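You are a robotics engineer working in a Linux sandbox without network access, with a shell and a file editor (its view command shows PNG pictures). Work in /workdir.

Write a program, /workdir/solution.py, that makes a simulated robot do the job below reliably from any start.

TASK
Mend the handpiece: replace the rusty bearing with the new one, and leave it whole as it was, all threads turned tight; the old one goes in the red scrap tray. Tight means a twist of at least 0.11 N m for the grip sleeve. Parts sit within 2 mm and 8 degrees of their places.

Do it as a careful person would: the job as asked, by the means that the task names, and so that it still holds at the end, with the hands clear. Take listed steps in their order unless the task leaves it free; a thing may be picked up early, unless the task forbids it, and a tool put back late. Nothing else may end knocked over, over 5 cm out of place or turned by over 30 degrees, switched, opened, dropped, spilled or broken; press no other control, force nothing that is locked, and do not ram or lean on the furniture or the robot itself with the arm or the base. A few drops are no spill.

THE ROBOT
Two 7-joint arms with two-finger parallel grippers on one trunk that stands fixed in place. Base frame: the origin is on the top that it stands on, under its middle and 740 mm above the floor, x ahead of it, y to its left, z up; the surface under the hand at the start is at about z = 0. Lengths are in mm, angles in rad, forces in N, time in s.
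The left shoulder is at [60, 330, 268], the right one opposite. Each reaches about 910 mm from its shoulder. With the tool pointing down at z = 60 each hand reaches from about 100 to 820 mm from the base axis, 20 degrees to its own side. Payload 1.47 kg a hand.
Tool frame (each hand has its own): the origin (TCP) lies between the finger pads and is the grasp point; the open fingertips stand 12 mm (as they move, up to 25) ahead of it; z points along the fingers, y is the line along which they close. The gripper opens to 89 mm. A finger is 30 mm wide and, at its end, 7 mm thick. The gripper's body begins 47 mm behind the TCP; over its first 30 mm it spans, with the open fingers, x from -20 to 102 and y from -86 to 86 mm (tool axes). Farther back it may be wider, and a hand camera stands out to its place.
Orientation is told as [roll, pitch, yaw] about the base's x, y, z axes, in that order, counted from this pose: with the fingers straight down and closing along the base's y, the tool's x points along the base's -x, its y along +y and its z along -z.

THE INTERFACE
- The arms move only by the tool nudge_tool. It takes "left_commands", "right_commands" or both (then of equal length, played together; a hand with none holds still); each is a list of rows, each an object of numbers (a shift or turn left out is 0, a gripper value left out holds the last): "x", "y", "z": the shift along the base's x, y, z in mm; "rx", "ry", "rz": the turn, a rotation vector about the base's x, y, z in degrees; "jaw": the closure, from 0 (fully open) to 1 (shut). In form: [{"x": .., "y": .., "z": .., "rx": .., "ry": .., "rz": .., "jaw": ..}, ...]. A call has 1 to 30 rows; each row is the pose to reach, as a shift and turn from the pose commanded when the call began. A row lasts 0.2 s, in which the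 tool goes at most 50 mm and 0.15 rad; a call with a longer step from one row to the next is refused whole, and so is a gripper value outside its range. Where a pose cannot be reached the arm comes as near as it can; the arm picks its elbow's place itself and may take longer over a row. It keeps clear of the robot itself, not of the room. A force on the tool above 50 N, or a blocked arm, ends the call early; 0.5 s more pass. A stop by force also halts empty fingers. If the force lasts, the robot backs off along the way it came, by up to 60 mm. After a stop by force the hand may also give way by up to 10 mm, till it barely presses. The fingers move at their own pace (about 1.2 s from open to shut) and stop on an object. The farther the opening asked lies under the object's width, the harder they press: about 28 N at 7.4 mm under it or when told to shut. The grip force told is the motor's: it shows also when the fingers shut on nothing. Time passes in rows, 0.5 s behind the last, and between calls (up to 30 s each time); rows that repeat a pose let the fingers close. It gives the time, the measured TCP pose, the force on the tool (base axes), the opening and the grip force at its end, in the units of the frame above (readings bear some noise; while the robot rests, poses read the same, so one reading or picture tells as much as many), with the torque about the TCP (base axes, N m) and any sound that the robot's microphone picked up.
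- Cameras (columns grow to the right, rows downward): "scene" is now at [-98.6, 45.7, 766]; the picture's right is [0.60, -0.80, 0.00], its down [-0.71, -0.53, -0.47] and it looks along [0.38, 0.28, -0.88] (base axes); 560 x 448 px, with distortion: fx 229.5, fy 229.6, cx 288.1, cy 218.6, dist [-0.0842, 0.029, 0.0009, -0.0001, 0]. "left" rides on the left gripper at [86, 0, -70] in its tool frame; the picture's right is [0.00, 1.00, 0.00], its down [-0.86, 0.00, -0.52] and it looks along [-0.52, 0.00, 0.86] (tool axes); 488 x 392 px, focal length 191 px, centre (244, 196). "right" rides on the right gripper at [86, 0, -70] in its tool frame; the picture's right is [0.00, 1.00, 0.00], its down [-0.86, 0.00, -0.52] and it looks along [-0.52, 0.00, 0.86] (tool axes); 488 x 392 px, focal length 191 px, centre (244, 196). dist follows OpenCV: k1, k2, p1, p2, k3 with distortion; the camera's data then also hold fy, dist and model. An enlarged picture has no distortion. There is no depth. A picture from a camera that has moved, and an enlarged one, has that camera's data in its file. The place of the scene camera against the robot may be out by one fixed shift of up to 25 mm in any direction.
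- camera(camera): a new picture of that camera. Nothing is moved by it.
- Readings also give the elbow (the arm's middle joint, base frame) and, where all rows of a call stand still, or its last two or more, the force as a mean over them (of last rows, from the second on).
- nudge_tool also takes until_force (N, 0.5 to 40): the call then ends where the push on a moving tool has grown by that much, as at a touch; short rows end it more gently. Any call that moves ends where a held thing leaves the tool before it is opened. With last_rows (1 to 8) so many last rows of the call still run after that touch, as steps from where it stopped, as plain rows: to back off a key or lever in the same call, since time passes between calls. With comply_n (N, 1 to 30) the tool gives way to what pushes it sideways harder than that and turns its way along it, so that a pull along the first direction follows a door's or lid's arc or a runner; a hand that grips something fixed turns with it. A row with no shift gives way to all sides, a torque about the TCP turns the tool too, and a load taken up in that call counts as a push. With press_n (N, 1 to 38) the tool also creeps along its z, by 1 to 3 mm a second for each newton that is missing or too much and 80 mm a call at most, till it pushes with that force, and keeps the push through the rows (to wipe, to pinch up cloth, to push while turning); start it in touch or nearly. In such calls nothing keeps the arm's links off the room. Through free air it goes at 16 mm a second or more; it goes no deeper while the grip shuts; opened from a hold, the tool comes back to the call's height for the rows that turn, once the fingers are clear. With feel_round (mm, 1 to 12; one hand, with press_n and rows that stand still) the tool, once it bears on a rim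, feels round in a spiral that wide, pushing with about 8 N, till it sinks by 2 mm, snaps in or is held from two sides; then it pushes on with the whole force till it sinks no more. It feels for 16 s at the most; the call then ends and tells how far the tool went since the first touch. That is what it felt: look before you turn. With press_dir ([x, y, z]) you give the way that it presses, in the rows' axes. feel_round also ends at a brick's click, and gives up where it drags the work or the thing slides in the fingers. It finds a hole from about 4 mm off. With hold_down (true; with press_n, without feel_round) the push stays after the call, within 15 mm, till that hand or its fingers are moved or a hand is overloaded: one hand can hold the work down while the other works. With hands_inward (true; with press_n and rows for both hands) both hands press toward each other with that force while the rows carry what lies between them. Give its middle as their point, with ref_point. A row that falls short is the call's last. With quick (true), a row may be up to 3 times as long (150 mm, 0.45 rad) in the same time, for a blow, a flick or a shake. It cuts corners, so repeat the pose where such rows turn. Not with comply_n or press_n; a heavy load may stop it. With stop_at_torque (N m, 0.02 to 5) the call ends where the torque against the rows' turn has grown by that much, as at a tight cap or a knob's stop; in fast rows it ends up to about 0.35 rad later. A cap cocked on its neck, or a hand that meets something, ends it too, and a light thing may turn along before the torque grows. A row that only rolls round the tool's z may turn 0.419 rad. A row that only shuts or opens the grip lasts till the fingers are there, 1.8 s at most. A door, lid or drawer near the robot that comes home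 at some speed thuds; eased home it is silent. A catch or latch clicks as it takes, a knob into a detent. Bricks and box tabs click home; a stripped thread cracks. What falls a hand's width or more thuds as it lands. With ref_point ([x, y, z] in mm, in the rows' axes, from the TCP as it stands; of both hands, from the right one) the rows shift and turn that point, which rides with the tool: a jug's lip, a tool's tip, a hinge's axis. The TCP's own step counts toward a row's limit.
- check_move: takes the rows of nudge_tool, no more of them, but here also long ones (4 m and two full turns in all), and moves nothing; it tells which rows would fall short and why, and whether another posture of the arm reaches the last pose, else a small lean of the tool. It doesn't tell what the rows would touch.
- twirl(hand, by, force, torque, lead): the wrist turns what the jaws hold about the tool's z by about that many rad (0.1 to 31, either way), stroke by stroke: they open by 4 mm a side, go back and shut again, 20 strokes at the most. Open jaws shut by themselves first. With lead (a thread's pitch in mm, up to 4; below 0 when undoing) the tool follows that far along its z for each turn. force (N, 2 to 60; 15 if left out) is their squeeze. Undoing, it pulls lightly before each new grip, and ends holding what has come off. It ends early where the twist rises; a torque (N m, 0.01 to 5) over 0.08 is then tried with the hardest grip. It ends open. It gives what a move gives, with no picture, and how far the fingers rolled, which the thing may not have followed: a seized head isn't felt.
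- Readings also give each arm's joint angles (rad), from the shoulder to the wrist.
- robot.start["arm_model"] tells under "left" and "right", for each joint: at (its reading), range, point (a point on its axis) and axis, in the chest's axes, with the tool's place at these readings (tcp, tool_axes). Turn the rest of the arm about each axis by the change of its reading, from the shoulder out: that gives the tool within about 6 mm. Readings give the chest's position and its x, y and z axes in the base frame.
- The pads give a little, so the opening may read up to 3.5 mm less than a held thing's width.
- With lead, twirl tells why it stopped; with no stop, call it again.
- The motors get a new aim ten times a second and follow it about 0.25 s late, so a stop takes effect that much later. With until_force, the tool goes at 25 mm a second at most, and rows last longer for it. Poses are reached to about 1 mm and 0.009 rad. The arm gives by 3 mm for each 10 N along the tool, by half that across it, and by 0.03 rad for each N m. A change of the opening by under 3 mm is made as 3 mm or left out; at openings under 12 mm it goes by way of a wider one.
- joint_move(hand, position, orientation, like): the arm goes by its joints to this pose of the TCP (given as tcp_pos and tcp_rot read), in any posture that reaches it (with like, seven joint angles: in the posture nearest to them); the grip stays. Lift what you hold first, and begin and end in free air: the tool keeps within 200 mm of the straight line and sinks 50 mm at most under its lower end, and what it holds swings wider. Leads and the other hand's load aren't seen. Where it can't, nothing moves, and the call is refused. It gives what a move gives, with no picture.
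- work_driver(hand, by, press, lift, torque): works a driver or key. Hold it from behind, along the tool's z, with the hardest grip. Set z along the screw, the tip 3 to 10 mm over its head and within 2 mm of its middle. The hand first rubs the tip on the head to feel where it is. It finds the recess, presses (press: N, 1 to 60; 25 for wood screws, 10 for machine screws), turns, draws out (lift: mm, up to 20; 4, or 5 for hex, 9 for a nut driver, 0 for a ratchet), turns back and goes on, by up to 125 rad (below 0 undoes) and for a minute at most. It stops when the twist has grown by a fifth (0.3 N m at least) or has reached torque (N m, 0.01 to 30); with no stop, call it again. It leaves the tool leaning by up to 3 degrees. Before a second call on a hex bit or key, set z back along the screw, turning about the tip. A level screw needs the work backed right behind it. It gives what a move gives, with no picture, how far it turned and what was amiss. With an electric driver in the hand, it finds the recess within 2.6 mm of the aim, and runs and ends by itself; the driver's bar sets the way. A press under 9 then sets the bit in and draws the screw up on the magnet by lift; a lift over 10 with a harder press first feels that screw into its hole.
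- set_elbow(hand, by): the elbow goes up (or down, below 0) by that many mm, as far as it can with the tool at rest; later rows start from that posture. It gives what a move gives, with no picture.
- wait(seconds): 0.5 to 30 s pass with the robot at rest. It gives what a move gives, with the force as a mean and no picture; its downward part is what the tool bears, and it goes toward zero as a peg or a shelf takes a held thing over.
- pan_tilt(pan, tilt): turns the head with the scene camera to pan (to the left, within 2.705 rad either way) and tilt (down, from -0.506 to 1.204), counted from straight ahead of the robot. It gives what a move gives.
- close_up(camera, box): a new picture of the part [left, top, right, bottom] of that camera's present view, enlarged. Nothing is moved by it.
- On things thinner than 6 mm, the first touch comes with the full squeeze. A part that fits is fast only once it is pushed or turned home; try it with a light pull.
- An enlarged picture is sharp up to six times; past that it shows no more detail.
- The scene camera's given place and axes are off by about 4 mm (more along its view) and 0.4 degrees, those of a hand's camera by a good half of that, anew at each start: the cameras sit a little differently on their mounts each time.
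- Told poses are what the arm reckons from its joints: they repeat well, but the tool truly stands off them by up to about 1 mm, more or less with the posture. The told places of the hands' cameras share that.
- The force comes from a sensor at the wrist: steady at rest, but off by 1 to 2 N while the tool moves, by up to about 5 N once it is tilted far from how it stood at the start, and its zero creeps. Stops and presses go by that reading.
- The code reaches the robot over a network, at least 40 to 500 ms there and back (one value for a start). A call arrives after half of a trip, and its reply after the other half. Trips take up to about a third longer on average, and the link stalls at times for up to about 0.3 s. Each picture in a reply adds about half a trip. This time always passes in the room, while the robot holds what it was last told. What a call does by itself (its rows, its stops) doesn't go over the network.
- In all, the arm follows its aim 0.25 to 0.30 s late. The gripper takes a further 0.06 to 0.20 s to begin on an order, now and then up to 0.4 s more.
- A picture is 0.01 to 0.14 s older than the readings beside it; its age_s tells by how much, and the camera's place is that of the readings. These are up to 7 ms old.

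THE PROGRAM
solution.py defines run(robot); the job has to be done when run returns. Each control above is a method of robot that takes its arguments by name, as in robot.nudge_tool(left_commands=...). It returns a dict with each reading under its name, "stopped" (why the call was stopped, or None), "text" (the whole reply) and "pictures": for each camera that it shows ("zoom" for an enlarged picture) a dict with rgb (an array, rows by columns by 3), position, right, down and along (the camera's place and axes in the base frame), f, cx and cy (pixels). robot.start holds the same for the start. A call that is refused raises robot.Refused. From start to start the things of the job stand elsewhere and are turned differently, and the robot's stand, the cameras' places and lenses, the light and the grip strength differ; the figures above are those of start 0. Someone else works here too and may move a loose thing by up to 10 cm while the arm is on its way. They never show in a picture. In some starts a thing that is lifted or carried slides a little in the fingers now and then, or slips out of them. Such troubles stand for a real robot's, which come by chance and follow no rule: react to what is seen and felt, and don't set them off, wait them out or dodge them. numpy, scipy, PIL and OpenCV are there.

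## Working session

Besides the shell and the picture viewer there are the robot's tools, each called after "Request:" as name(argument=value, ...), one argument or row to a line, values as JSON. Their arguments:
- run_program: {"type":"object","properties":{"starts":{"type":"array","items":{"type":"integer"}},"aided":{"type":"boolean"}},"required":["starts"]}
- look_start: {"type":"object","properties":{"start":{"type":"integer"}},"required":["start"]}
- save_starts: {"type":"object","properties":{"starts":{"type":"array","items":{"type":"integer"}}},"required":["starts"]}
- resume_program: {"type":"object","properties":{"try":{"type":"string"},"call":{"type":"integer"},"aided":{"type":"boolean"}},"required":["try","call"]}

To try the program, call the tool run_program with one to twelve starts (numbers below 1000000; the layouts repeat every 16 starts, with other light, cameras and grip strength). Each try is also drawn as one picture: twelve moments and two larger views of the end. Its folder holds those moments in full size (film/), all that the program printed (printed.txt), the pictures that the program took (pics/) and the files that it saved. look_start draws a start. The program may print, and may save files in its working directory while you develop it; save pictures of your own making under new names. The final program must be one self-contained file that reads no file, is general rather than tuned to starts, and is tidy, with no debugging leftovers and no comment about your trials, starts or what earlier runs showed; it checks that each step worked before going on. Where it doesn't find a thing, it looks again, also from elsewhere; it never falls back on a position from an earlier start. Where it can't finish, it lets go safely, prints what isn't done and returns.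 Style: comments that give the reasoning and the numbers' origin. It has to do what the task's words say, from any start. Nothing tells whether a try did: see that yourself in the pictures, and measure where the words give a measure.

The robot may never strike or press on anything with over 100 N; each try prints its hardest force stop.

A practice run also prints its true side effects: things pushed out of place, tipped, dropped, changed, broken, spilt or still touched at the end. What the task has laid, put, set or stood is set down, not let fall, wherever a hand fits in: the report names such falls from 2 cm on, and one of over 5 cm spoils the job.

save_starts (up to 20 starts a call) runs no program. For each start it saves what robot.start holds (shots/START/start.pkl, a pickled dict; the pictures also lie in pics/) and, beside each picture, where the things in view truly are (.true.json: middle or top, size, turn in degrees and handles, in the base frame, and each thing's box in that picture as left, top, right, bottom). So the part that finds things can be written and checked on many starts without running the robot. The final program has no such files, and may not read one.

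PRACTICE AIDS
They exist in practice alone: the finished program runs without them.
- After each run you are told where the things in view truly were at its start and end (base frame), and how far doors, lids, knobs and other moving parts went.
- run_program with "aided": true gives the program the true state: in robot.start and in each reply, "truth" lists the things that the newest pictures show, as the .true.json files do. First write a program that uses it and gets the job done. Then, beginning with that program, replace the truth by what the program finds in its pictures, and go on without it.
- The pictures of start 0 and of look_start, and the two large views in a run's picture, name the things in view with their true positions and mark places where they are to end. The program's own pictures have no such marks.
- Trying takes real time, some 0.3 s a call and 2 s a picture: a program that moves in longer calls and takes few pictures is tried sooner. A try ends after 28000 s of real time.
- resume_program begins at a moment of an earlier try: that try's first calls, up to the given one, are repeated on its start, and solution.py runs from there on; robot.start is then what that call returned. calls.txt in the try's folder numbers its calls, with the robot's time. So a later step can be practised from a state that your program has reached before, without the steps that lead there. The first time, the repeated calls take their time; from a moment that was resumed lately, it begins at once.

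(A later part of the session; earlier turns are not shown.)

```bash
cd /workdir; cat > dev/cyc.py <<'E'
import glob,re,sys
for d in sorted(glob.glob('/workdir/runs/%s_*'%sys.argv[1])):
    out=[]; step=''
    for l in open(d+'/log.txt'):
        if l.startswith('@@ cycle'): out.append(' |%s'%l.split()[2])
        elif l.startswith('==== step'): step=l.split()[2][0]
        elif l.startswith('entry bur'): out.append(('o' if l.split()[-1]=='None' else 'x') if step=='i' else ('.' if l.split()[-1]=='None' else ','))
        elif l.startswith('TROUBLE'): out.append('[%s]'%l[8:48].strip())
        elif l.startswith('band') and abs(float(l.split()[1]))>2.2: out.append('(s%.0f)'%float(l.split()[1]))
        elif l.startswith('tip') and float(l.split()[-1])<0.6: out.append('?')
    print(d[-7:],''.join(out))
E
./py dev/cyc.py 054
```

```text
start32  |0.?o |1.xx?xx?o |2.?o |3.?o |4.?o |5.?o
start57  |0.o |1.xxxx(s-4)xx |2(s-6).o |3.xxxxxx(s-2)o[the bur is not seen on the handpiece] |4.o |5(s-3),.x[the bur is not seen on the handpiece]
start64  |0.?o |1.xxxxxx(s-3)xo[the bur is not seen on the handpiece]??x |2.?o |3.xxxxx |4.o |5.x?xxx?o
start65  |0?.o |1?.xxxxxxx?x?xx(s-2)?x?x[the bur does not go down to its seat] |2?.o |3(s21),?,,(s2),,(s3),.[the bur is not seen where it was][the bur was not found][the bur was not found][the bur was not found][the bur was not found][the bur was not found]
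start68  |0.o |1.xxxo[the bur is not seen on the handpiece] |2,,,,.o |3.xxxxx |4?.o |5,,,,,,,,,,,,,,,,,[the bur does not find its way in].x
start72  |0?.(s12)o |1(s3)?,.xxxxxxxxx(s-3)xxxxo |2.o |3.x |4.o |5?.xxx[the bur is not seen on the handpiece]
start73  |0?.o |1.xxxxxxx(s-4)xxxxxx |2.o |3.x[the bur is not seen on the handpiece] |4.o |5.xx
start76  |0?.o |1.x |2.o |3.xxxxxx |4,,,(s3),,,,.[the bur is not seen where it was]??o |5.xxxo
start79  |0.o |1?.?o |2,,?,,.o |3.o |4?.?o |5?.x
start81  |0,?,,?,?,?,.o |1?.xxxxxxxx(s-2)xxxxo[the bur does not go down to its seat] |2?.o |3?.xxxxx[the bur does not go down to its seat] |4?.o |5?.xx
start84  |0?.o |1.xxxxxxx(s-3)xxxxxx[the bur does not go down to its seat] |2,?,?,?,?,?.xxxxx |3?.(s9)xxxxxxx[the bur does not go down to its seat] |4.o |5.xxx[the bur is not seen on the handpiece]
start89  |0.o |1.x |2.o |3,,?,?,.x |4(s-3).x |5.[there is no room for the hand at [ 89. 1]?x
```

```bash
cd /workdir; ls; ls dev src runs | head -150; wc -l src/*
```

```text
__pycache__
dev
pics
py
runs
shots
solution.py
src
start0
dev:
base.py
base2.py
build.sh
capfit.py
capvar.py
cheat.py
cyc.py
cycle.py
dg.sh
drop.py
ed.py
final.py
final_047.py
final_052.py
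footer.py
from.sh
lg.sh
lib.py
mont.py
ortho.py
ov.py
pics.py
sol_037.py
src_037
src_043
src_045
src_052
src_v1
st.py
sync.py
t_band.py
t_bare.py
t_bur.py
t_dims.py
t_false.py
t_held.py
t_held2.py
t_lie.py
t_misc.py
t_stance.py
t_tip.py
t_tip2.py
tail.py
x_reach.py

runs:
002_start0
003_start0
004_start0
005_start0
005_start4
005_start9
006_start0
007_start0
008_start0
009_start2
010_start0
011_start0
012_start0
013_start0
014_start0
015_start0
016_start0
017_start0
018_start0
019_start0
020_start0
021_start0
022_start0
023_start0
023_start1
023_start10
023_start11
023_start3
023_start4
023_start7
023_start9
024_start0
025_start12
025_start13
025_start3
025_start4
026_start3
027_start3
028_start3
028_start4
029_start3
030_start3
031_start1
031_start12
031_start3
031_start6
032_start12
033_start12
034_start0
034_start12
034_start14
034_start4
034_start6
034_start9
035_start0
036_start0
036_start12
036_start4
036_start9
037_start0
037_start10
037_start14
037_start15
037_start17
037_start18
037_start21
037_start23
037_start27
037_start29
037_start8
037_start9
038_start15
039_start0
040_start0
040_start13
040_start2
040_start4
040_start6
040_start9
041_start0
041_start11
041_start13
041_start2
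041_start4
041_start6
041_start7
041_start9
042_start0
042_start11
042_start13
042_start2
042_start4
042_start6
042_start7
042_start9
043_start32
043_start33
043_start34
043_start35
043_start36
043_start37
043_start38
043_start39
   50 src/a_head.py
   87 src/b_shapes.py
  214 src/c_vision.py
   95 src/d_plan.py
  196 src/e_arm.py
  441 src/f_job.py
  645 src/g_steps.py
    2 src/z_run.py
 1730 total
```

```bash
cd /workdir; cat src/g_steps.py
```

```text
class Job(Bench):
    def __init__(self, robot):
        super().__init__(robot)
        self.held = None                # the part in the fingers,
        self.in_hand = None             # and its pose in the tool's frame
        self.laying = None              # if it was picked up fallen: the lean at which to lay it down
        self.unloaded = np.zeros(3)     # the force reading with nothing touched
        self.tray_tries = 2             # tries left to lift the old bearing if it falls into the tray

    # ---- small moves ----

    def ease(self, shift, limit, wring=0.0):
        """Push down or pull up by `shift`, with about `limit` at most. Returns whether it got there.

        A load along the tool bends the arm sideways too, which would jam the part: so give way.
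        Wringing to and fro about the part's axis turns most of the friction away from the push.
        """
        arm, way = self.arm, math.copysign(1, shift)
        goal, straight, heights = arm.tcp[2] + shift, arm.aim_tool, []
        trace = []  #DEV
        pivot = self.in_hand.origin if self.held else TCP
        wring *= math.cos(lean_of(straight))    # a level hand would swing the whole arm about
        for stroke in range(60):
            load, to_go = arm.force - self.unloaded, way * (goal - arm.tcp[2])
            spare = limit + way * load[2]
            heights.append(way * arm.tcp[2])
            trace.append('%.1f:%.1f(%.0f)' % (arm.tcp[2], load[2], np.hypot(*load[:2])))  #DEV
            done = to_go < 0.3 or (stroke > 0 and (arm.heard('pop') or arm.heard('snap')))
            if done or (stroke > 2 and spare < 3 and heights[-1] - heights[-4] < 0.5):
                break
            # The arm gives by 0.3 mm a newton along the tool and by half of that across it.
            step = np.clip(0.3 * spare, -1, 3.0 if wring and limit > 12 else 1.2)
            aside = 0.12 * load[:2] * (np.hypot(*load[:2]) > 1)
            arm.move(arm.aim + arm.aim_tool @ pivot + np.r_[aside, way * step],
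                     turn(wring * (-1) ** stroke * UP) @ straight, pivot, step=1.5, rest=2, loaded=True)
        LOG('ease', wring, ' '.join(trace))
        if wring:
            arm.move(arm.aim + arm.aim_tool @ pivot + [0.12, 0.12, 0.25] * load, straight, pivot, rest=1, loaded=True)
        return done

    def take(self, part, foot, tool, lead=None):
        """Go down or up along a part that stands upright with its foot at a place, and grip it."""
        arm = self.arm
        if arm.opening < part.width + 10:
            arm.fingers(part.width + 14)
        # However the tool leans, the middle of the pads comes to the same place on the part.
        goal = foot + ((lead or part.lead) - PADS[2]) * UP - tool @ PADS
        if np.linalg.norm(turn_vector(tool @ arm.aim_tool.T)) > 0.5:
            arm.swing(at(goal, arm.aim[2]), tool)
        arm.settle(at(goal, max(arm.aim[2], goal[2])), tool)
        if arm.aim[2] > goal[2] + 0.5 and self.touch(goal[2], step=4, force=6) is not None:
            raise self.barring('the fingers met something on the way to the %s' % part.name)
        self.grip(part, foot, UP)

    def grip(self, part, foot, axis, allowed=2.0):
        """Shut the fingers on a part, given its foot, the direction of its axis, and how far its width may be off."""
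        arm = self.arm
        self.unloaded = arm.force.copy()
        arm.fingers(0)
        width = arm.opening
        if abs(width - part.width) > allowed:
            arm.fingers(max(width, part.width) + 14)
            raise Trouble('the fingers closed to %.1f mm on the %s' % (width, part.name))
        # The pads centre the part along y, and square it.
        x, _, z = axis @ arm.aim_tool
        self.in_hand = Pose((foot - arm.tcp) @ arm.tool * [1, 0, 1], facing(0, math.atan2(-x, -z)).T)
        self.held, self.laying, arm.holding = part, None, width

    def release(self):
        self.arm.fingers(self.held.width + 14)
        self.held, self.arm.holding = None, 0.0

    def note_drop(self):
        """If the held part has left the fingers, it counts as lost from where the hand is."""
        if self.held and self.arm.emptied():
            self.lose(self.held, self.arm.tcp)
            self.held, self.arm.holding = None, 0.0

    def held_lean(self):
        """The tool's lean at which the held part is upright."""
        return lean_of(self.in_hand.axes.T)

    def held_pose(self):
        return Pose(self.foot(), self.arm.tool @ self.in_hand.axes)

    def note_held(self, pose):
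        arm = self.arm
        self.in_hand = Pose((pose.origin - arm.tcp) @ arm.tool, arm.tool.T @ pose.axes)

    def see_held(self):
        """Measure how far the held part has slid down in the fingers since it was gripped."""
        part = self.held
        view = self.arm.look(self.held_pose()(part.shape.height / 2 * UP), 0.45 * part.shape.height + 13)
        pose = self.held_pose()
        was = self.in_hand.origin  #DEV
        if part is BUR:
            # The pads' edges look like its shank, so go by the blue band, on the side that faces the camera.
            slides = np.arange(-8, 22, 0.25)
            blue = view.blueness(pose(np.outer(BAND - slides, UP)) + TIP.radius * unit(at(view.eye - pose.origin, 0)))
            blue = np.convolve(blue - np.median(blue), np.hanning(9) / 4, 'same')
            slide = np.average(slides, weights=np.maximum(blue - blue.max() / 2, 1e-6))
            LOG('band', slide, blue.max())
            if blue.max() > 0.08 and abs(slide) > 2.2:    # less than that comes of how it leaned when gripped
                self.note_held(Pose(pose(-slide * UP), pose.axes))
        else:
            pads = min(part.lead - 15, part.shape.height / 2 + 20) * UP
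            span = 12 if part.long else 9    # from 4 mm up to as far down as it can go without falling
            guess = Pose(pose(pads - (span - 4) * UP), pose.axes)
            found = fit(view, [(part.shape, -pads)], guess, [0, 0.6, span, 0.015, 0, 0])
            if found.match > 0.35:
                self.note_held(Pose(found(-pads), pose.axes))
        LOG('held', part.name, self.in_hand.origin, 1.0 if part is BUR else found.match, 'was', was)

    def see_tip(self):
        """The bur swivels in the fingers on its round head, so look closely where its tip is."""
        view = self.arm.look(self.foot(), 10)
        pose = self.held_pose()
        found = fit(view, alone(TIP), pose, [3, 3, 0, 0, 0, 0])
        LOG('tip', (found.origin - pose.origin) @ pose.axes, found.match)
        if found.match > 0.6:
            shift = (found.origin - pose.origin) @ pose.axes
            self.note_held(pose.moved(np.r_[shift, np.cross(shift, UP) / HEAD]))

    def carry_over(self, place, tool):
        """Carry the held part to above a place, just so high that it clears the spindle even if it slides."""
        clear = SPINDLE_TOP + (24 if self.held.long else 15)
        self.travel(place, tool, clear + max(FINGERTIP, -(tool @ self.in_hand.origin)[2]))

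    def carry_to(self, foot, tool):
        self.arm.settle(foot, tool, self.in_hand.origin, step=4, until_force=6)

    def foot(self):
        return self.arm.tcp + self.arm.tool @ self.in_hand.origin

    def lower(self, height, **options):
        """Lower the held part's foot to a height. Returns the foot's height at a touch, or None."""
        met = self.touch(self.arm.tcp[2] + height - self.foot()[2], **options)
        return None if met is None else self.foot()[2]

    def feel_in(self, mouth, tool, pitch, eased):
        """Lower the held part 5 mm into or over a mouth. From its rim, try again a little aside."""
        for radius, angle in [(0, 0)] + [(1, k * 1.05) for k in range(6)] + [(2, k * 0.63) for k in range(10)]:
            if self.held is BUR:
                self.see_tip()
            aside = pitch * radius * toward(bearing_of(tool) + angle)
            self.carry_to(mouth + aside + 5 * UP, tool)
            self.unloaded = self.arm.force.copy()
            met = self.lower(mouth[2] - 5, step=0.6)
            LOG('entry', self.held.name, aside, met)
            if met is None or (eased and self.ease(-3, eased, wring=0.4)):
                return
            self.arm.move(self.arm.aim + 16 * UP, step=8, loaded=True)
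            self.see_held()
        raise Trouble('the %s does not find its way in' % self.held.name)

    # ---- at the handpiece ----

    def work_tool(self, lean=0.0):
        return self.stance(at(self.axis, 120), lean=lean)

    def stroke_tool(self, way):
        """The tool's axes at the start of a stroke on the sleeve, 1 to screw it down and -1 to undo it.
        The camera sweeps the side that faces away from the arm's base."""
        return facing(self.arm.polar(self.axis)[0] + way * STROKE / 2)

    def come_to_handpiece(self, part, lean=0.0):
        """Bring the open hand over the handpiece, and look where that stands."""
        self.travel(self.axis, self.work_tool(lean))
        self.arm.fingers(part.width + 14)
        self.arm.move(at(self.axis, 222), rest=1)
        self.see_axis()

    def see_on_spindle(self, part):
        """The height of a part's foot on the spindle, or None; it may be anywhere above its seat."""
        return self.see_height(part, part.seat - 2, SPINDLE_TOP if part in (OLD, NEW) else part.seat + 16)

    def find_on_spindle(self, part):
        foot = self.see_on_spindle(part)
        if foot is None:
            self.lose(part, self.axis)
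            raise Trouble('the %s is not seen on the handpiece' % part.name)
        return foot

    def take_off(self, part):
        arm = self.arm
        # The bur is gripped with the lean that the arm will need to reach its block.
        lean = lean_of(self.stance(self.board(HOMES[BUR]) + BUR.lead * UP)) if part is BUR else 0.0
        self.come_to_handpiece(part, lean)
        tool, foot = self.work_tool(lean), self.find_on_spindle(part)
        if abs(foot - part.seat) < 1.2:
            foot = part.seat
        if part is SLEEVE:
            self.unscrew(foot)
        elif part is CAP:
            self.free_cap(foot, tool)
        else:
            self.take(part, at(self.axis, self.wring_up(foot, tool) if part is OLD else foot), tool)
        clear = SPINDLE_TOP + 3
        while self.foot()[2] < clear - 1:
            if part is OLD:
                moved = self.ease(clear - self.foot()[2], 15, wring=0.6)
            else:
                moved = self.ease(1.5, 10) or self.ease(2.5, 15, wring=0.4)
                if moved and abs(arm.force[2] - self.unloaded[2]) < 2.5:
                    arm.move(arm.aim + max(clear - self.foot()[2], 0) * UP, step=3, rest=1, until_force=4)
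            if not moved:
                self.release()
                raise Trouble('the %s does not come off' % part.name)
        self.mounted.remove(part)
        arm.move(arm.aim + 12 * UP)

    def wring_up(self, foot, tool):
        """Work the old bearing up near the spindle's top. It creeps in the pads, so grip deep and anew."""
        for _ in range(6):
            if foot > SPINDLE_TOP - 10:
                break
            self.take(OLD, at(self.axis, foot), tool, 18)
            self.ease(min(SPINDLE_TOP - 6 - foot, 17), 17, wring=0.6)
            self.release()
            foot = self.see_height(OLD, foot - 1, SPINDLE_TOP) or foot
        return foot

    def free_cap(self, foot, tool):
        """Pull the cap out of its snap fit, and end holding it.

        The pads slip at about 18 N. A cap that sits tighter is lifted by the sleeve, which ends 1 mm
        under it and rises by 1 mm a turn; after 2.3 turns the cap can't snap back.
        """
        arm = self.arm
        for strokes in (5, 1, 0):
            self.take(CAP, at(self.axis, foot), tool)
            self.ease(1.2, 26)
            pull = self.unloaded[2] - arm.force[2]
            if pull < 7:
                return
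            arm.move(arm.aim - 0.3 * pull * UP, step=2, rest=1, loaded=True)
            self.release()
            arm.fingers(SLEEVE.width + 14)
            sleeve = self.see_height(SLEEVE, SLEEVE.seat - 2, SLEEVE.seat + 5) or SLEEVE.seat
            for _ in range(strokes):
                self.take(SLEEVE, at(self.axis, sleeve), self.stroke_tool(-1))
                sleeve += STROKE / (2 * math.pi)
                arm.swing(arm.aim + STROKE / (2 * math.pi) * UP, self.stroke_tool(1), loaded=True)
                self.release()
            arm.swing(at(self.axis, CAP.seat + CAP.lead + 4), tool)
            foot = self.see_height(CAP, CAP.seat - 1, CAP.seat + 8) or CAP.seat + 1
        raise Trouble('the dust cap does not come off')

    def twirl(self, way, **options):
        """One stroke on the sleeve. Returns what the robot tells of it."""
        arm = self.arm
        if np.linalg.norm(turn_vector(self.stroke_tool(way) @ arm.tool.T)) > 0.3:
            if arm.opening < SLEEVE.width + 5:
                arm.fingers(SLEEVE.width + 12)
            arm.swing(at(self.axis, arm.aim[2]), self.stroke_tool(way))
        return arm.do('twirl', by=way * STROKE, force=30 if way < 0 else 20, lead=way, **options)['text']

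    def unscrew(self, foot):
        """Undo the sleeve's thread of three turns, and end holding it."""
        self.take(SLEEVE, at(self.axis, foot), self.stroke_tool(-1))
        if foot > SLEEVE.seat + 2:    # it may be off its thread already
            if self.ease(2.5, 6):
                return
            self.release()
            self.take(SLEEVE, at(self.axis, foot), self.stroke_tool(-1))
        if not any('come off' in self.twirl(-1) for _ in range(10)):
            self.release()
            raise Trouble('the grip sleeve does not come off its thread')
        self.in_hand.origin[0] = 0

    def put_on(self, part):
        """Thread the held part over the spindle's top, or the bur into it, and let it go there."""
        tool = self.work_tool(self.held_lean())
        self.carry_over(self.axis, tool)
        self.see_held()
        self.carry_to(at(self.axis, SPINDLE_TOP + 15), tool)
        if self.held_lean() > -STEEP:    # from a level hand, the part hides the spindle
            self.see_axis()
        # The chamfers catch a part that is up to 0.9 mm off. A bearing is a tight fit from the start.
        self.feel_in(at(self.axis, SPINDLE_TOP), tool, 1.0, 15 if part is NEW else 8)
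        self.push_down(part)
        if self.foot()[2] < part.seat - 3:
            raise Trouble('the %s has gone past the spindle' % part.name)
        self.release()
        self.mounted.append(part)

    def push_down(self, part):
        """Take the held part down the spindle as far as it goes by the grip alone."""
        goal = part.seat + part.rests
        if part is NEW:
            # A leaning hand only starts the bearing; it is wrung home with an upright one.
            self.ease(-3 if self.held_lean() > 0.02 else goal - 1 - self.foot()[2], 17, wring=0.6)
        while part is not NEW and self.foot()[2] > goal + 1:
            if self.foot()[2] < goal + 6 or self.lower(goal + 4, step=2.5, force=4) is None:
< truncated lines 295-334 >
...ng(bearing_of(arm.aim_tool)))
        for _ in range(40):
            arm.move(arm.aim, turn(-0.005 * UP) @ arm.aim_tool, rest=2, loaded=True)
            twist = max(twist, arm.twist - zero)
            trace.append('%.3f:%.2f' % (bearing_of(arm.tool), arm.twist - zero))  #DEV
            if twist > 0.155:
                break
        LOG('twist', ' '.join(trace))
        self.release()
        if twist < 0.135:
            raise Trouble('the grip sleeve is not tight')

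    def snap_on(self):
        """Press the cap home with the shut fingertips: that takes more than the pads can hold."""
        arm, tool = self.arm, self.work_tool()
        above = at(self.axis, SPINDLE_TOP + 8 + FINGERTIP)
        arm.move(above, tool)
        arm.fingers(0)
        arm.settle(above)
        self.unloaded = arm.force.copy()
        self.touch(SPINDLE_TOP + FINGERTIP - 2, step=1.0)
        self.ease(-4, 42)
        snapped = arm.heard('snap')
        LOG('pressed', arm.tcp[2] - SPINDLE_TOP - FINGERTIP, snapped)
        arm.move(above, step=3, loaded=True)
        arm.fingers(CAP.width + 14)
        if not snapped:    # it may have been home already: try it with a light pull
            self.take(CAP, at(self.axis, CAP.seat), tool)
            loose = self.ease(1.5, 4.5)
            self.lower(CAP.seat, step=0.6)
            self.release()
            if loose:
                raise Trouble('the dust cap does not snap home')

    # ---- on the bench, the board and the tray ----

    def set_down(self, place, tool):
        """Lower the held part onto the ground at a place, and let it go."""
        part = self.held
        self.descend(place + 30 * UP - tool @ self.in_hand.origin, tool)
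        if self.laying is None:
            self.see_held()
        self.carry_to(at(place, max(self.foot()[2] - 8, place[2] + 12)), tool)
        # A bearing is held above the fingertips, which then touch first.
        tips = self.foot()[2] - (self.arm.tcp + HAND @ tool.T)[:, 2].min()
        ground = place[2] + max(tips, 0)
        met = self.lower(ground - 6, step=1.0)
        LOG('set down', part.name, met, ground)
        if met is None or met > ground + 8:
            raise Trouble('the %s did not meet its ground' % part.name)
        if tips > -0.5:
            self.arm.move(self.arm.aim + 1.0 * UP)
        self.release()
        self.parked[part] = place

    def park(self, spot, tool):
        """Put the held part on a spot of the bench."""
        self.carry_over(spot, tool)
        try:
            self.set_down(spot, tool)
        except Trouble:
            self.avoid(spot)
            raise

    def park_bur(self):
        """Stand the held bur in the block on the board."""
        place, tool = self.go_over('board', BUR_BLOCK, BOARD_TOP + BUR.lead, self.held_lean())
        if self.arm.strain(at(place, BOARD_TOP + BUR.lead), tool) > 10:
            self.put_on(BUR)
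            raise Trouble('the bur needs another grip to reach its block')
        self.see_held()
        self.descend(at(place, BLOCK_TOP + 15) - tool @ self.in_hand.origin, tool)
        place = self.see_block()(BUR_BLOCK)
        self.see_held()
        self.feel_in(at(place, BLOCK_TOP - 2), tool, 2.5, 0)
        met = self.lower(BOARD_TOP - 7, step=1.0)
        LOG('bur in block', met)
        if met is None or met > BOARD_TOP + 6:
            raise Trouble('the bur did not go into its block')
        self.release()
        self.on_board[BUR] = HOMES[BUR]

    def scrap(self):
        """Lay the held bearing into the tray, and see that it lies there."""
        place, tool = self.go_over('tray', np.zeros(3), TRAY_FLOOR + FINGERTIP)
        self.set_down(at(place, TRAY_FLOOR), tool)
        self.tray_tries = 0
        self.arm.move(self.arm.aim + 30 * UP, rest=1)
        if self.see_standing(OLD, at(place, TRAY_FLOOR), 14) is None:
            self.lose(OLD, place)

    def put_away(self):
        part = self.held
        if part is OLD:
            self.scrap()
        elif part and self.laying is not None:
            self.in_hand.origin[0] = 0    # it is not the foot that goes on the spot, but what the pads hold
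            self.park(*self.choose_spot(part, self.laying, across=True))
            self.lose(part, self.parked[part])
        elif part is BUR:
            self.park_bur()
        elif part:
            self.park(*self.choose_spot(part, self.held_lean()))

    def come_to_part(self, part):
        """Bring the open hand close over a part on the board or on the bench.

        Returns the tool's axes for gripping it, and its foot, or None if it is no longer there.
        """
        arm = self.arm
        if part in self.on_board:
            offset = self.on_board[part]
            place, tool = self.go_over('board', offset, offset[2] + part.lead)
        else:
            place = self.parked[part]
            self.travel(place, self.stance(place + part.lead * UP))
            if self.see_standing(part, place, 7) is None:
                return None, None
            gaps = self.see_around(place).gaps([(*place[:2], part.shape.radius + 3, place[2] + part.shape.height)])
            tool = self.stance(place + part.lead * UP, bearing_of(arm.aim_tool), gaps=gaps)
            self.travel(place, tool)
        arm.fingers(part.width + 14)
        self.descend(place + (part.shape.height + 20) * UP - tool @ PADS, tool)
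        foot = self.see_standing(part, place, 7)
        if part is BUR and foot is not None:    # the block tells its place better than its thin shank does
            foot = self.see_block()(HOMES[BUR])
        return tool, foot

    def fetch(self, part):
        """Pick up a part that stands on the board or on the bench."""
        arm = self.arm
        tool, foot = self.come_to_part(part)
        self.lose(part, self.loose()[part])
        if foot is None:    # it may only be hidden from this side
            raise self.barring('the %s is not seen where it was' % part.name)
        lowest = FINGERTIP + 15 * abs(tool[2, 0])    # the fingertips' lowest corner stays just off the ground
        self.take(part, foot, tool, max(part.lead, self.ground(foot) + 0.6 + lowest - foot[2]))
        arm.move(arm.aim + 26 * UP, step=3, until_force=8)

    # ---- parts that have slipped from the fingers, or have been moved ----

    def plan_grip(self, part, pose):
        """How to take a loose part: the TCP's place, the tool's axes, and whether nothing else lies close to it."""
        axis, half, radius = pose.axes[:, 2], part.shape.height / 2, part.shape.radius
        handle = pose(part.handle * UP)
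        place = at(handle, self.ground(handle) + FINGERTIP)
        spine = pose(np.outer(np.linspace(-half, half, 12), UP))
        self.rise()
        gaps = self.see_around(place).gaps([(x, y, radius + 1, z + radius) for x, y, z in spine])
        lonely = gaps(spine).min() > radius + 10
        if abs(axis[2]) > 0.9:
            return place, self.stance(place, gaps=gaps), lonely
        # With its top toward the camera a part can be stood up, and a plain ring either way round.
        # Any other grip serves to bring it into the open. The wrist rolls 2.95 rad either way at most.
        choices = []
        for step in range(32):
            askew = step * math.pi / 16
            roll = wrap(math.atan2(axis[1], axis[0]) + askew - self.arm.polar(place)[0])
            if step == 0 or (step == 16 and part in (COLLAR, OLD, NEW)):
                choices.append((np.clip(roll, -2.95, 2.95), 45))
            elif abs(roll) < 2.6 and (abs(math.sin(askew)) < 0.6 or not part.long):
                choices.append((roll, -15 * abs(math.sin(askew))))
        return place, self.best_tool(place, choices, gaps=gaps), lonely

    def take_fallen(self, part, pose, place, tool):
        """Pinch a part with the fingertips just off the ground."""
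        arm, axis, lean = self.arm, pose.axes[:, 2], lean_of(tool)
        opening = part.width + 9 + (26 if part.long else 5) * abs(axis @ tool[:, 1])
        low = place[2] - FINGERTIP - (tool @ [15, 0, FINGERTIP])[2]    # the TCP's height when they touch
        # It is held near the fingertips' lowest corner: now if the hand leans, else when it is tipped over.
        # If a finger lands on something, try farther along.
        for shift in (8, 11) if lean > 0.1 else (0, -8, 8) if part.long else (-8, 0, 8):
            start = place - tool @ [shift, 0, FINGERTIP - 4]
            self.travel(start, tool)
            arm.fingers(opening)
            self.descend(at(start, low + 35), tool)
            if self.touch(low + 4, step=3, force=4) is None and self.touch(low - 6) is not None:
                break
        else:
            raise self.barring('the fingers do not come down beside the %s' % part.name)
        LOG('tips', arm.tcp[2] - low, 'shift', shift)
        # The fingertips come forward by about 1 mm as they shut from the sleeve's width.
        arm.move(arm.aim + (1.8 if part is SLEEVE else 0.8) * UP, rest=1)
        empty = arm.load()
        self.grip(part, pose(-part.shape.height / 2 * UP), axis, 2.0 if part.long else 8.5)    # a ring may be askew
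        self.laying = lean
        arm.move(arm.aim + 14 * UP, step=3, rest=1, until_force=8)
        if self.ground(place) == BOARD_TOP and arm.load() > empty + 0.4:    # the board weighs 0.7 N
            self.touch(arm.aim[2] - 16)
            self.release()
            raise self.barring('the fingers caught a peg with the %s' % part.name)
        arm.move(arm.aim + 12 * UP, step=3, until_force=8)

    def recover(self, part):
        """Find a lost part and get it upright again: on the spindle, on the board or on the bench."""
        self.arm.look()  #DEV
        if apart(self.lost_at, self.axis) < 30:
            self.come_to_handpiece(part)
            if self.see_on_spindle(part) is not None:
                return self.mounted.append(part)
        if part in HOMES and apart(self.lost_at, self.board(HOMES[part])) < 30:
            self.on_board[part] = HOMES[part]
            if self.come_to_part(part)[1] is not None:
                return
            del self.on_board[part]
        for moves in range(9):
            pose = self.search_for(part, self.lost_at)
            axis, ground, self.lost_at = pose.axes[:, 2], self.ground(pose.origin), at(pose.origin, 0)
            if SLEEVE in self.parked and apart(self.parked[SLEEVE], pose.origin) < 40:    # too tall to work beside
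                self.avoid(pose.origin)
                self.fetch(SLEEVE)
                self.put_away()
                continue
            place, tool, lonely = self.plan_grip(part, pose)
            in_the_open, stands, plumb = lonely or moves > 0, axis[2] > 0.9, lean_of(tool) < 0.1
            if part is OLD:    # even if it has fallen into the tray, it is better lifted and set down
                done = ground == TRAY_FLOOR and self.tray_tries <= 0
                self.tray_tries -= ground == TRAY_FLOOR
            else:
                done = stands and (part.long or (in_the_open and plumb))
            if done:
                self.parked[part] = at(pose.origin, ground)
                return
            self.take_fallen(part, pose, place, tool)
            squared, ahead = abs(self.arm.holding - part.width) < 1, axis @ tool[:, 0]
            LOG('fallen', part.name, 'lonely', lonely, 'plumb', plumb, 'squared', squared, 'ahead', ahead)
            if part.long and in_the_open and ahead > 0.9:    # it stands best on the spindle; a level hand reaches that
                self.put_on(part)
                return self.rise()
            if plumb and squared and not (part.long or stands) and (part is not CAP or ahead > -0.3):
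                self.laying = TIP_OVER
            self.put_away()
            if not self.lost(part):
                return
        raise Trouble('the %s could not be stood up' % part.name)

    # ---- the order of work ----

    def remove(self, part):
        self.put_away()
        if self.lost(part):
            self.recover(part)
        if part in self.mounted and part in (CAP, SLEEVE, COLLAR):
            spot, tool = self.choose_spot(part)
            self.take_off(part)
            self.park(spot, tool)
        elif part in self.mounted:
            self.take_off(part)
        self.put_away()
        if self.lost(part):
            raise Trouble('the %s is not where it was put' % part.name)

    def install(self, part):
        self.put_away()    # a part that would not go on is set down for a fresh grip
        if self.lost(part):
            self.recover(part)
        if part not in self.mounted:
            self.fetch(part)
            self.put_on(part)
        self.seat(part)

    def persist(self, step, *arguments):
        """Do a step; after a trouble, get clear and do it again from what is then found."""
        for attempts_left in range(5, -1, -1):
            LOG('==== step', step.__name__, *[a.name for a in arguments], attempts_left)
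            try:
                return step(*arguments)
            except Trouble as trouble:
                LOG('TROUBLE', trouble)
                self.note_drop()
                self.arm.look()  #DEV
                if self.held in self.mounted:
                    self.release()
                if not attempts_left or not self.arm:
                    raise
                self.rise()

    def let_go(self):
        """Lower what could not be put away till it rests on something, and open the fingers."""
        if self.held:
            spot = self.free_spot(self.held)
            self.travel(spot, self.stance(at(spot, self.held.lead)))
            self.touch(FINGERTIP - 2, step=4, force=4)
            self.release()

    def get_clear(self):
        """Put down what is still held, and take the hand up and away."""
        for step in (self.put_away, self.let_go, self.rise, lambda: self.rise(400)):
            try:
                step()
            except Trouble as trouble:
                print('While getting clear:', trouble)
                self.note_drop()

    def work(self):
        steps = [('find the handpiece, the parts board and the scrap tray', self.survey),
                 ('measure the camera', self.measure_camera)]
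        steps += [('take off the ' + part.name, self.remove, part) for part in (BUR, CAP, SLEEVE, COLLAR, OLD)]
        steps += [('fit the ' + part.name, self.install, part) for part in (NEW, COLLAR, SLEEVE, CAP, BUR)]
        steps = RESUME(self, steps)  #DEV
        try:
            while steps:
                KEEP(self, steps)  #DEV
                self.persist(*steps[0][1:])
                steps.pop(0)
            print('Done: the new bearing is in, the handpiece is whole and tight, the old bearing is in the tray.')
        except Trouble as trouble:
            print('Stopped: %s. Not done: %s.' % (trouble, '; '.join(step[0] for step in steps)))
        if self.arm:
            self.get_clear()
```

```bash
cd /workdir; sed -n 290,340p src/g_steps.py; cat dev/cycle.py; cat dev/cyc.py; ./py dev/cyc.py 054
```

```text
        if part is NEW:
            # A leaning hand only starts the bearing; it is wrung home with an upright one.
            self.ease(-3 if self.held_lean() > 0.02 else goal - 1 - self.foot()[2], 17, wring=0.6)
        while part is not NEW and self.foot()[2] > goal + 1:
            if self.foot()[2] < goal + 6 or self.lower(goal + 4, step=2.5, force=4) is None:
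                self.lower(goal - 1.5, step=0.6)
            if self.foot()[2] > goal + 1 and not self.ease(-min(self.foot()[2] - goal, 4), 10, wring=0.3):
                break
        if part is BUR:    # till it bottoms in the spindle
            self.ease(min(goal - 5 - self.foot()[2], -1), 8)
        LOG('down', part.name, self.foot()[2])

    def seat(self, part):
        """See that a part on the spindle is down on its seat, and make it fast there."""
        if apart(self.arm.aim, self.axis) > 12 or self.arm.aim[2] > 230:
            self.come_to_handpiece(part)
        for _ in range(5):
            foot = self.find_on_spindle(part)
            if foot < part.seat + part.rests + (1.5 if part.rests else 1.0):
                break
            self.take(part, at(self.axis, foot), self.work_tool())
            self.push_down(part)
            self.release()
        else:
            raise Trouble('the %s does not go down to its seat' % part.name)
        if part is SLEEVE:
            self.screw(foot)
        if part is CAP:
            self.snap_on()

    def screw(self, foot):
        """Screw the sleeve down and tight, and measure the twist that it then holds."""
        arm = self.arm
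        self.take(SLEEVE, at(self.axis, foot), self.stroke_tool(1))
        for _ in range(11):
            if 'torque asked' in self.twirl(1, torque=0.16):
                break
        self.release()
        foot = self.see_height(SLEEVE, SLEEVE.seat - 2, SLEEVE.seat + 6)
        if foot is None or foot > SLEEVE.seat + 1:
            raise Trouble('the grip sleeve is not down on its thread')
        # The twist grows by about 1 N m a radian. Aim well over the 0.11 N m asked, short of the 0.2 it came with.
        zero, twist = arm.twist, 0.0
        trace = []  #DEV
        self.take(SLEEVE, at(self.axis, SLEEVE.seat), facing(bearing_of(arm.aim_tool)))
        for _ in range(40):
            arm.move(arm.aim, turn(-0.005 * UP) @ arm.aim_tool, rest=2, loaded=True)
            twist = max(twist, arm.twist - zero)
            trace.append('%.3f:%.2f' % (bearing_of(arm.tool), arm.twist - zero))  #DEV
            if twist > 0.155:
                break

# ---- dev: bur out and in again, with aiming errors ----
import random as _rnd
_err = [np.zeros(3)]
_sa = Job.see_axis
def _sa2(self):
    _sa(self)
    if self.held is BUR: self.axis = self.axis + _err[0]
Job.see_axis = _sa2
def _work(self):
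    rng = _rnd.Random(int(np.sum(self.arms[0].robot.start['pictures']['left']['rgb'])))
    self.persist(self.survey); self.persist(self.measure_camera)
    for k in range(6):
        _err[0] = toward(rng.uniform(0, 6.28)) * rng.uniform(1.0, 1.5) * (k % 2)
        LOG('@@ cycle', k, _err[0])
        self.persist(self.remove, BUR); self.persist(self.install, BUR)
        self.see_axis()
    self.get_clear(); print('cycles done')
Job.work = _work
import glob,re,sys
for d in sorted(glob.glob('/workdir/runs/%s_*'%sys.argv[1])):
    out=[]; step=''
    for l in open(d+'/log.txt'):
        if l.startswith('@@ cycle'): out.append(' |%s'%l.split()[2])
        elif l.startswith('==== step'): step=l.split()[2][0]
        elif l.startswith('entry bur'): out.append(('o' if l.split()[-1]=='None' else 'x') if step=='i' else ('.' if l.split()[-1]=='None' else ','))
        elif l.startswith('TROUBLE'): out.append('[%s]'%l[8:48].strip())
        elif l.startswith('band') and abs(float(l.split()[1]))>2.2: out.append('(s%.0f)'%float(l.split()[1]))
        elif l.startswith('tip') and float(l.split()[-1])<0.6: out.append('?')
    print(d[-7:],''.join(out))
start32  |0.?o |1.xx?xx?o |2.?o |3.?o |4.?o |5.?o
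start57  |0.o |1.xxxx(s-4)xx |2(s-6).o |3.xxxxxx(s-2)o[the bur is not seen on the handpiece] |4.o |5(s-3),.x[the bur is not seen on the handpiece]
start64  |0.?o |1.xxxxxx(s-3)xo[the bur is not seen on the handpiece]??x |2.?o |3.xxxxx |4.o |5.x?xxx?o
start65  |0?.o |1?.xxxxxxx?x?xx(s-2)?x?x[the bur does not go down to its seat] |2?.o |3(s21),?,,(s2),,(s3),.[the bur is not seen where it was][the bur was not found][the bur was not found][the bur was not found][the bur was not found][the bur was not found]
start68  |0.o |1.xxxo[the bur is not seen on the handpiece] |2,,,,.o |3.xxxxx |4?.o |5,,,,,,,,,,,,,,,,,[the bur does not find its way in].x
start72  |0?.(s12)o |1(s3)?,.xxxxxxxxx(s-3)xxxxo |2.o |3.x |4.o |5?.xxx[the bur is not seen on the handpiece]
start73  |0?.o |1.xxxxxxx(s-4)xxxxxx |2.o |3.x[the bur is not seen on the handpiece] |4.o |5.xx
start76  |0?.o |1.x |2.o |3.xxxxxx |4,,,(s3),,,,.[the bur is not seen where it was]??o |5.xxxo
start79  |0.o |1?.?o |2,,?,,.o |3.o |4?.?o |5?.x
start81  |0,?,,?,?,?,.o |1?.xxxxxxxx(s-2)xxxxo[the bur does not go down to its seat] |2?.o |3?.xxxxx[the bur does not go down to its seat] |4?.o |5?.xx
start84  |0?.o |1.xxxxxxx(s-3)xxxxxx[the bur does not go down to its seat] |2,?,?,?,?,?.xxxxx |3?.(s9)xxxxxxx[the bur does not go down to its seat] |4.o |5.xxx[the bur is not seen on the handpiece]
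start89  |0.o |1.x |2.o |3,,?,?,.x |4(s-3).x |5.[there is no room for the hand at [ 89. 1]?x
```

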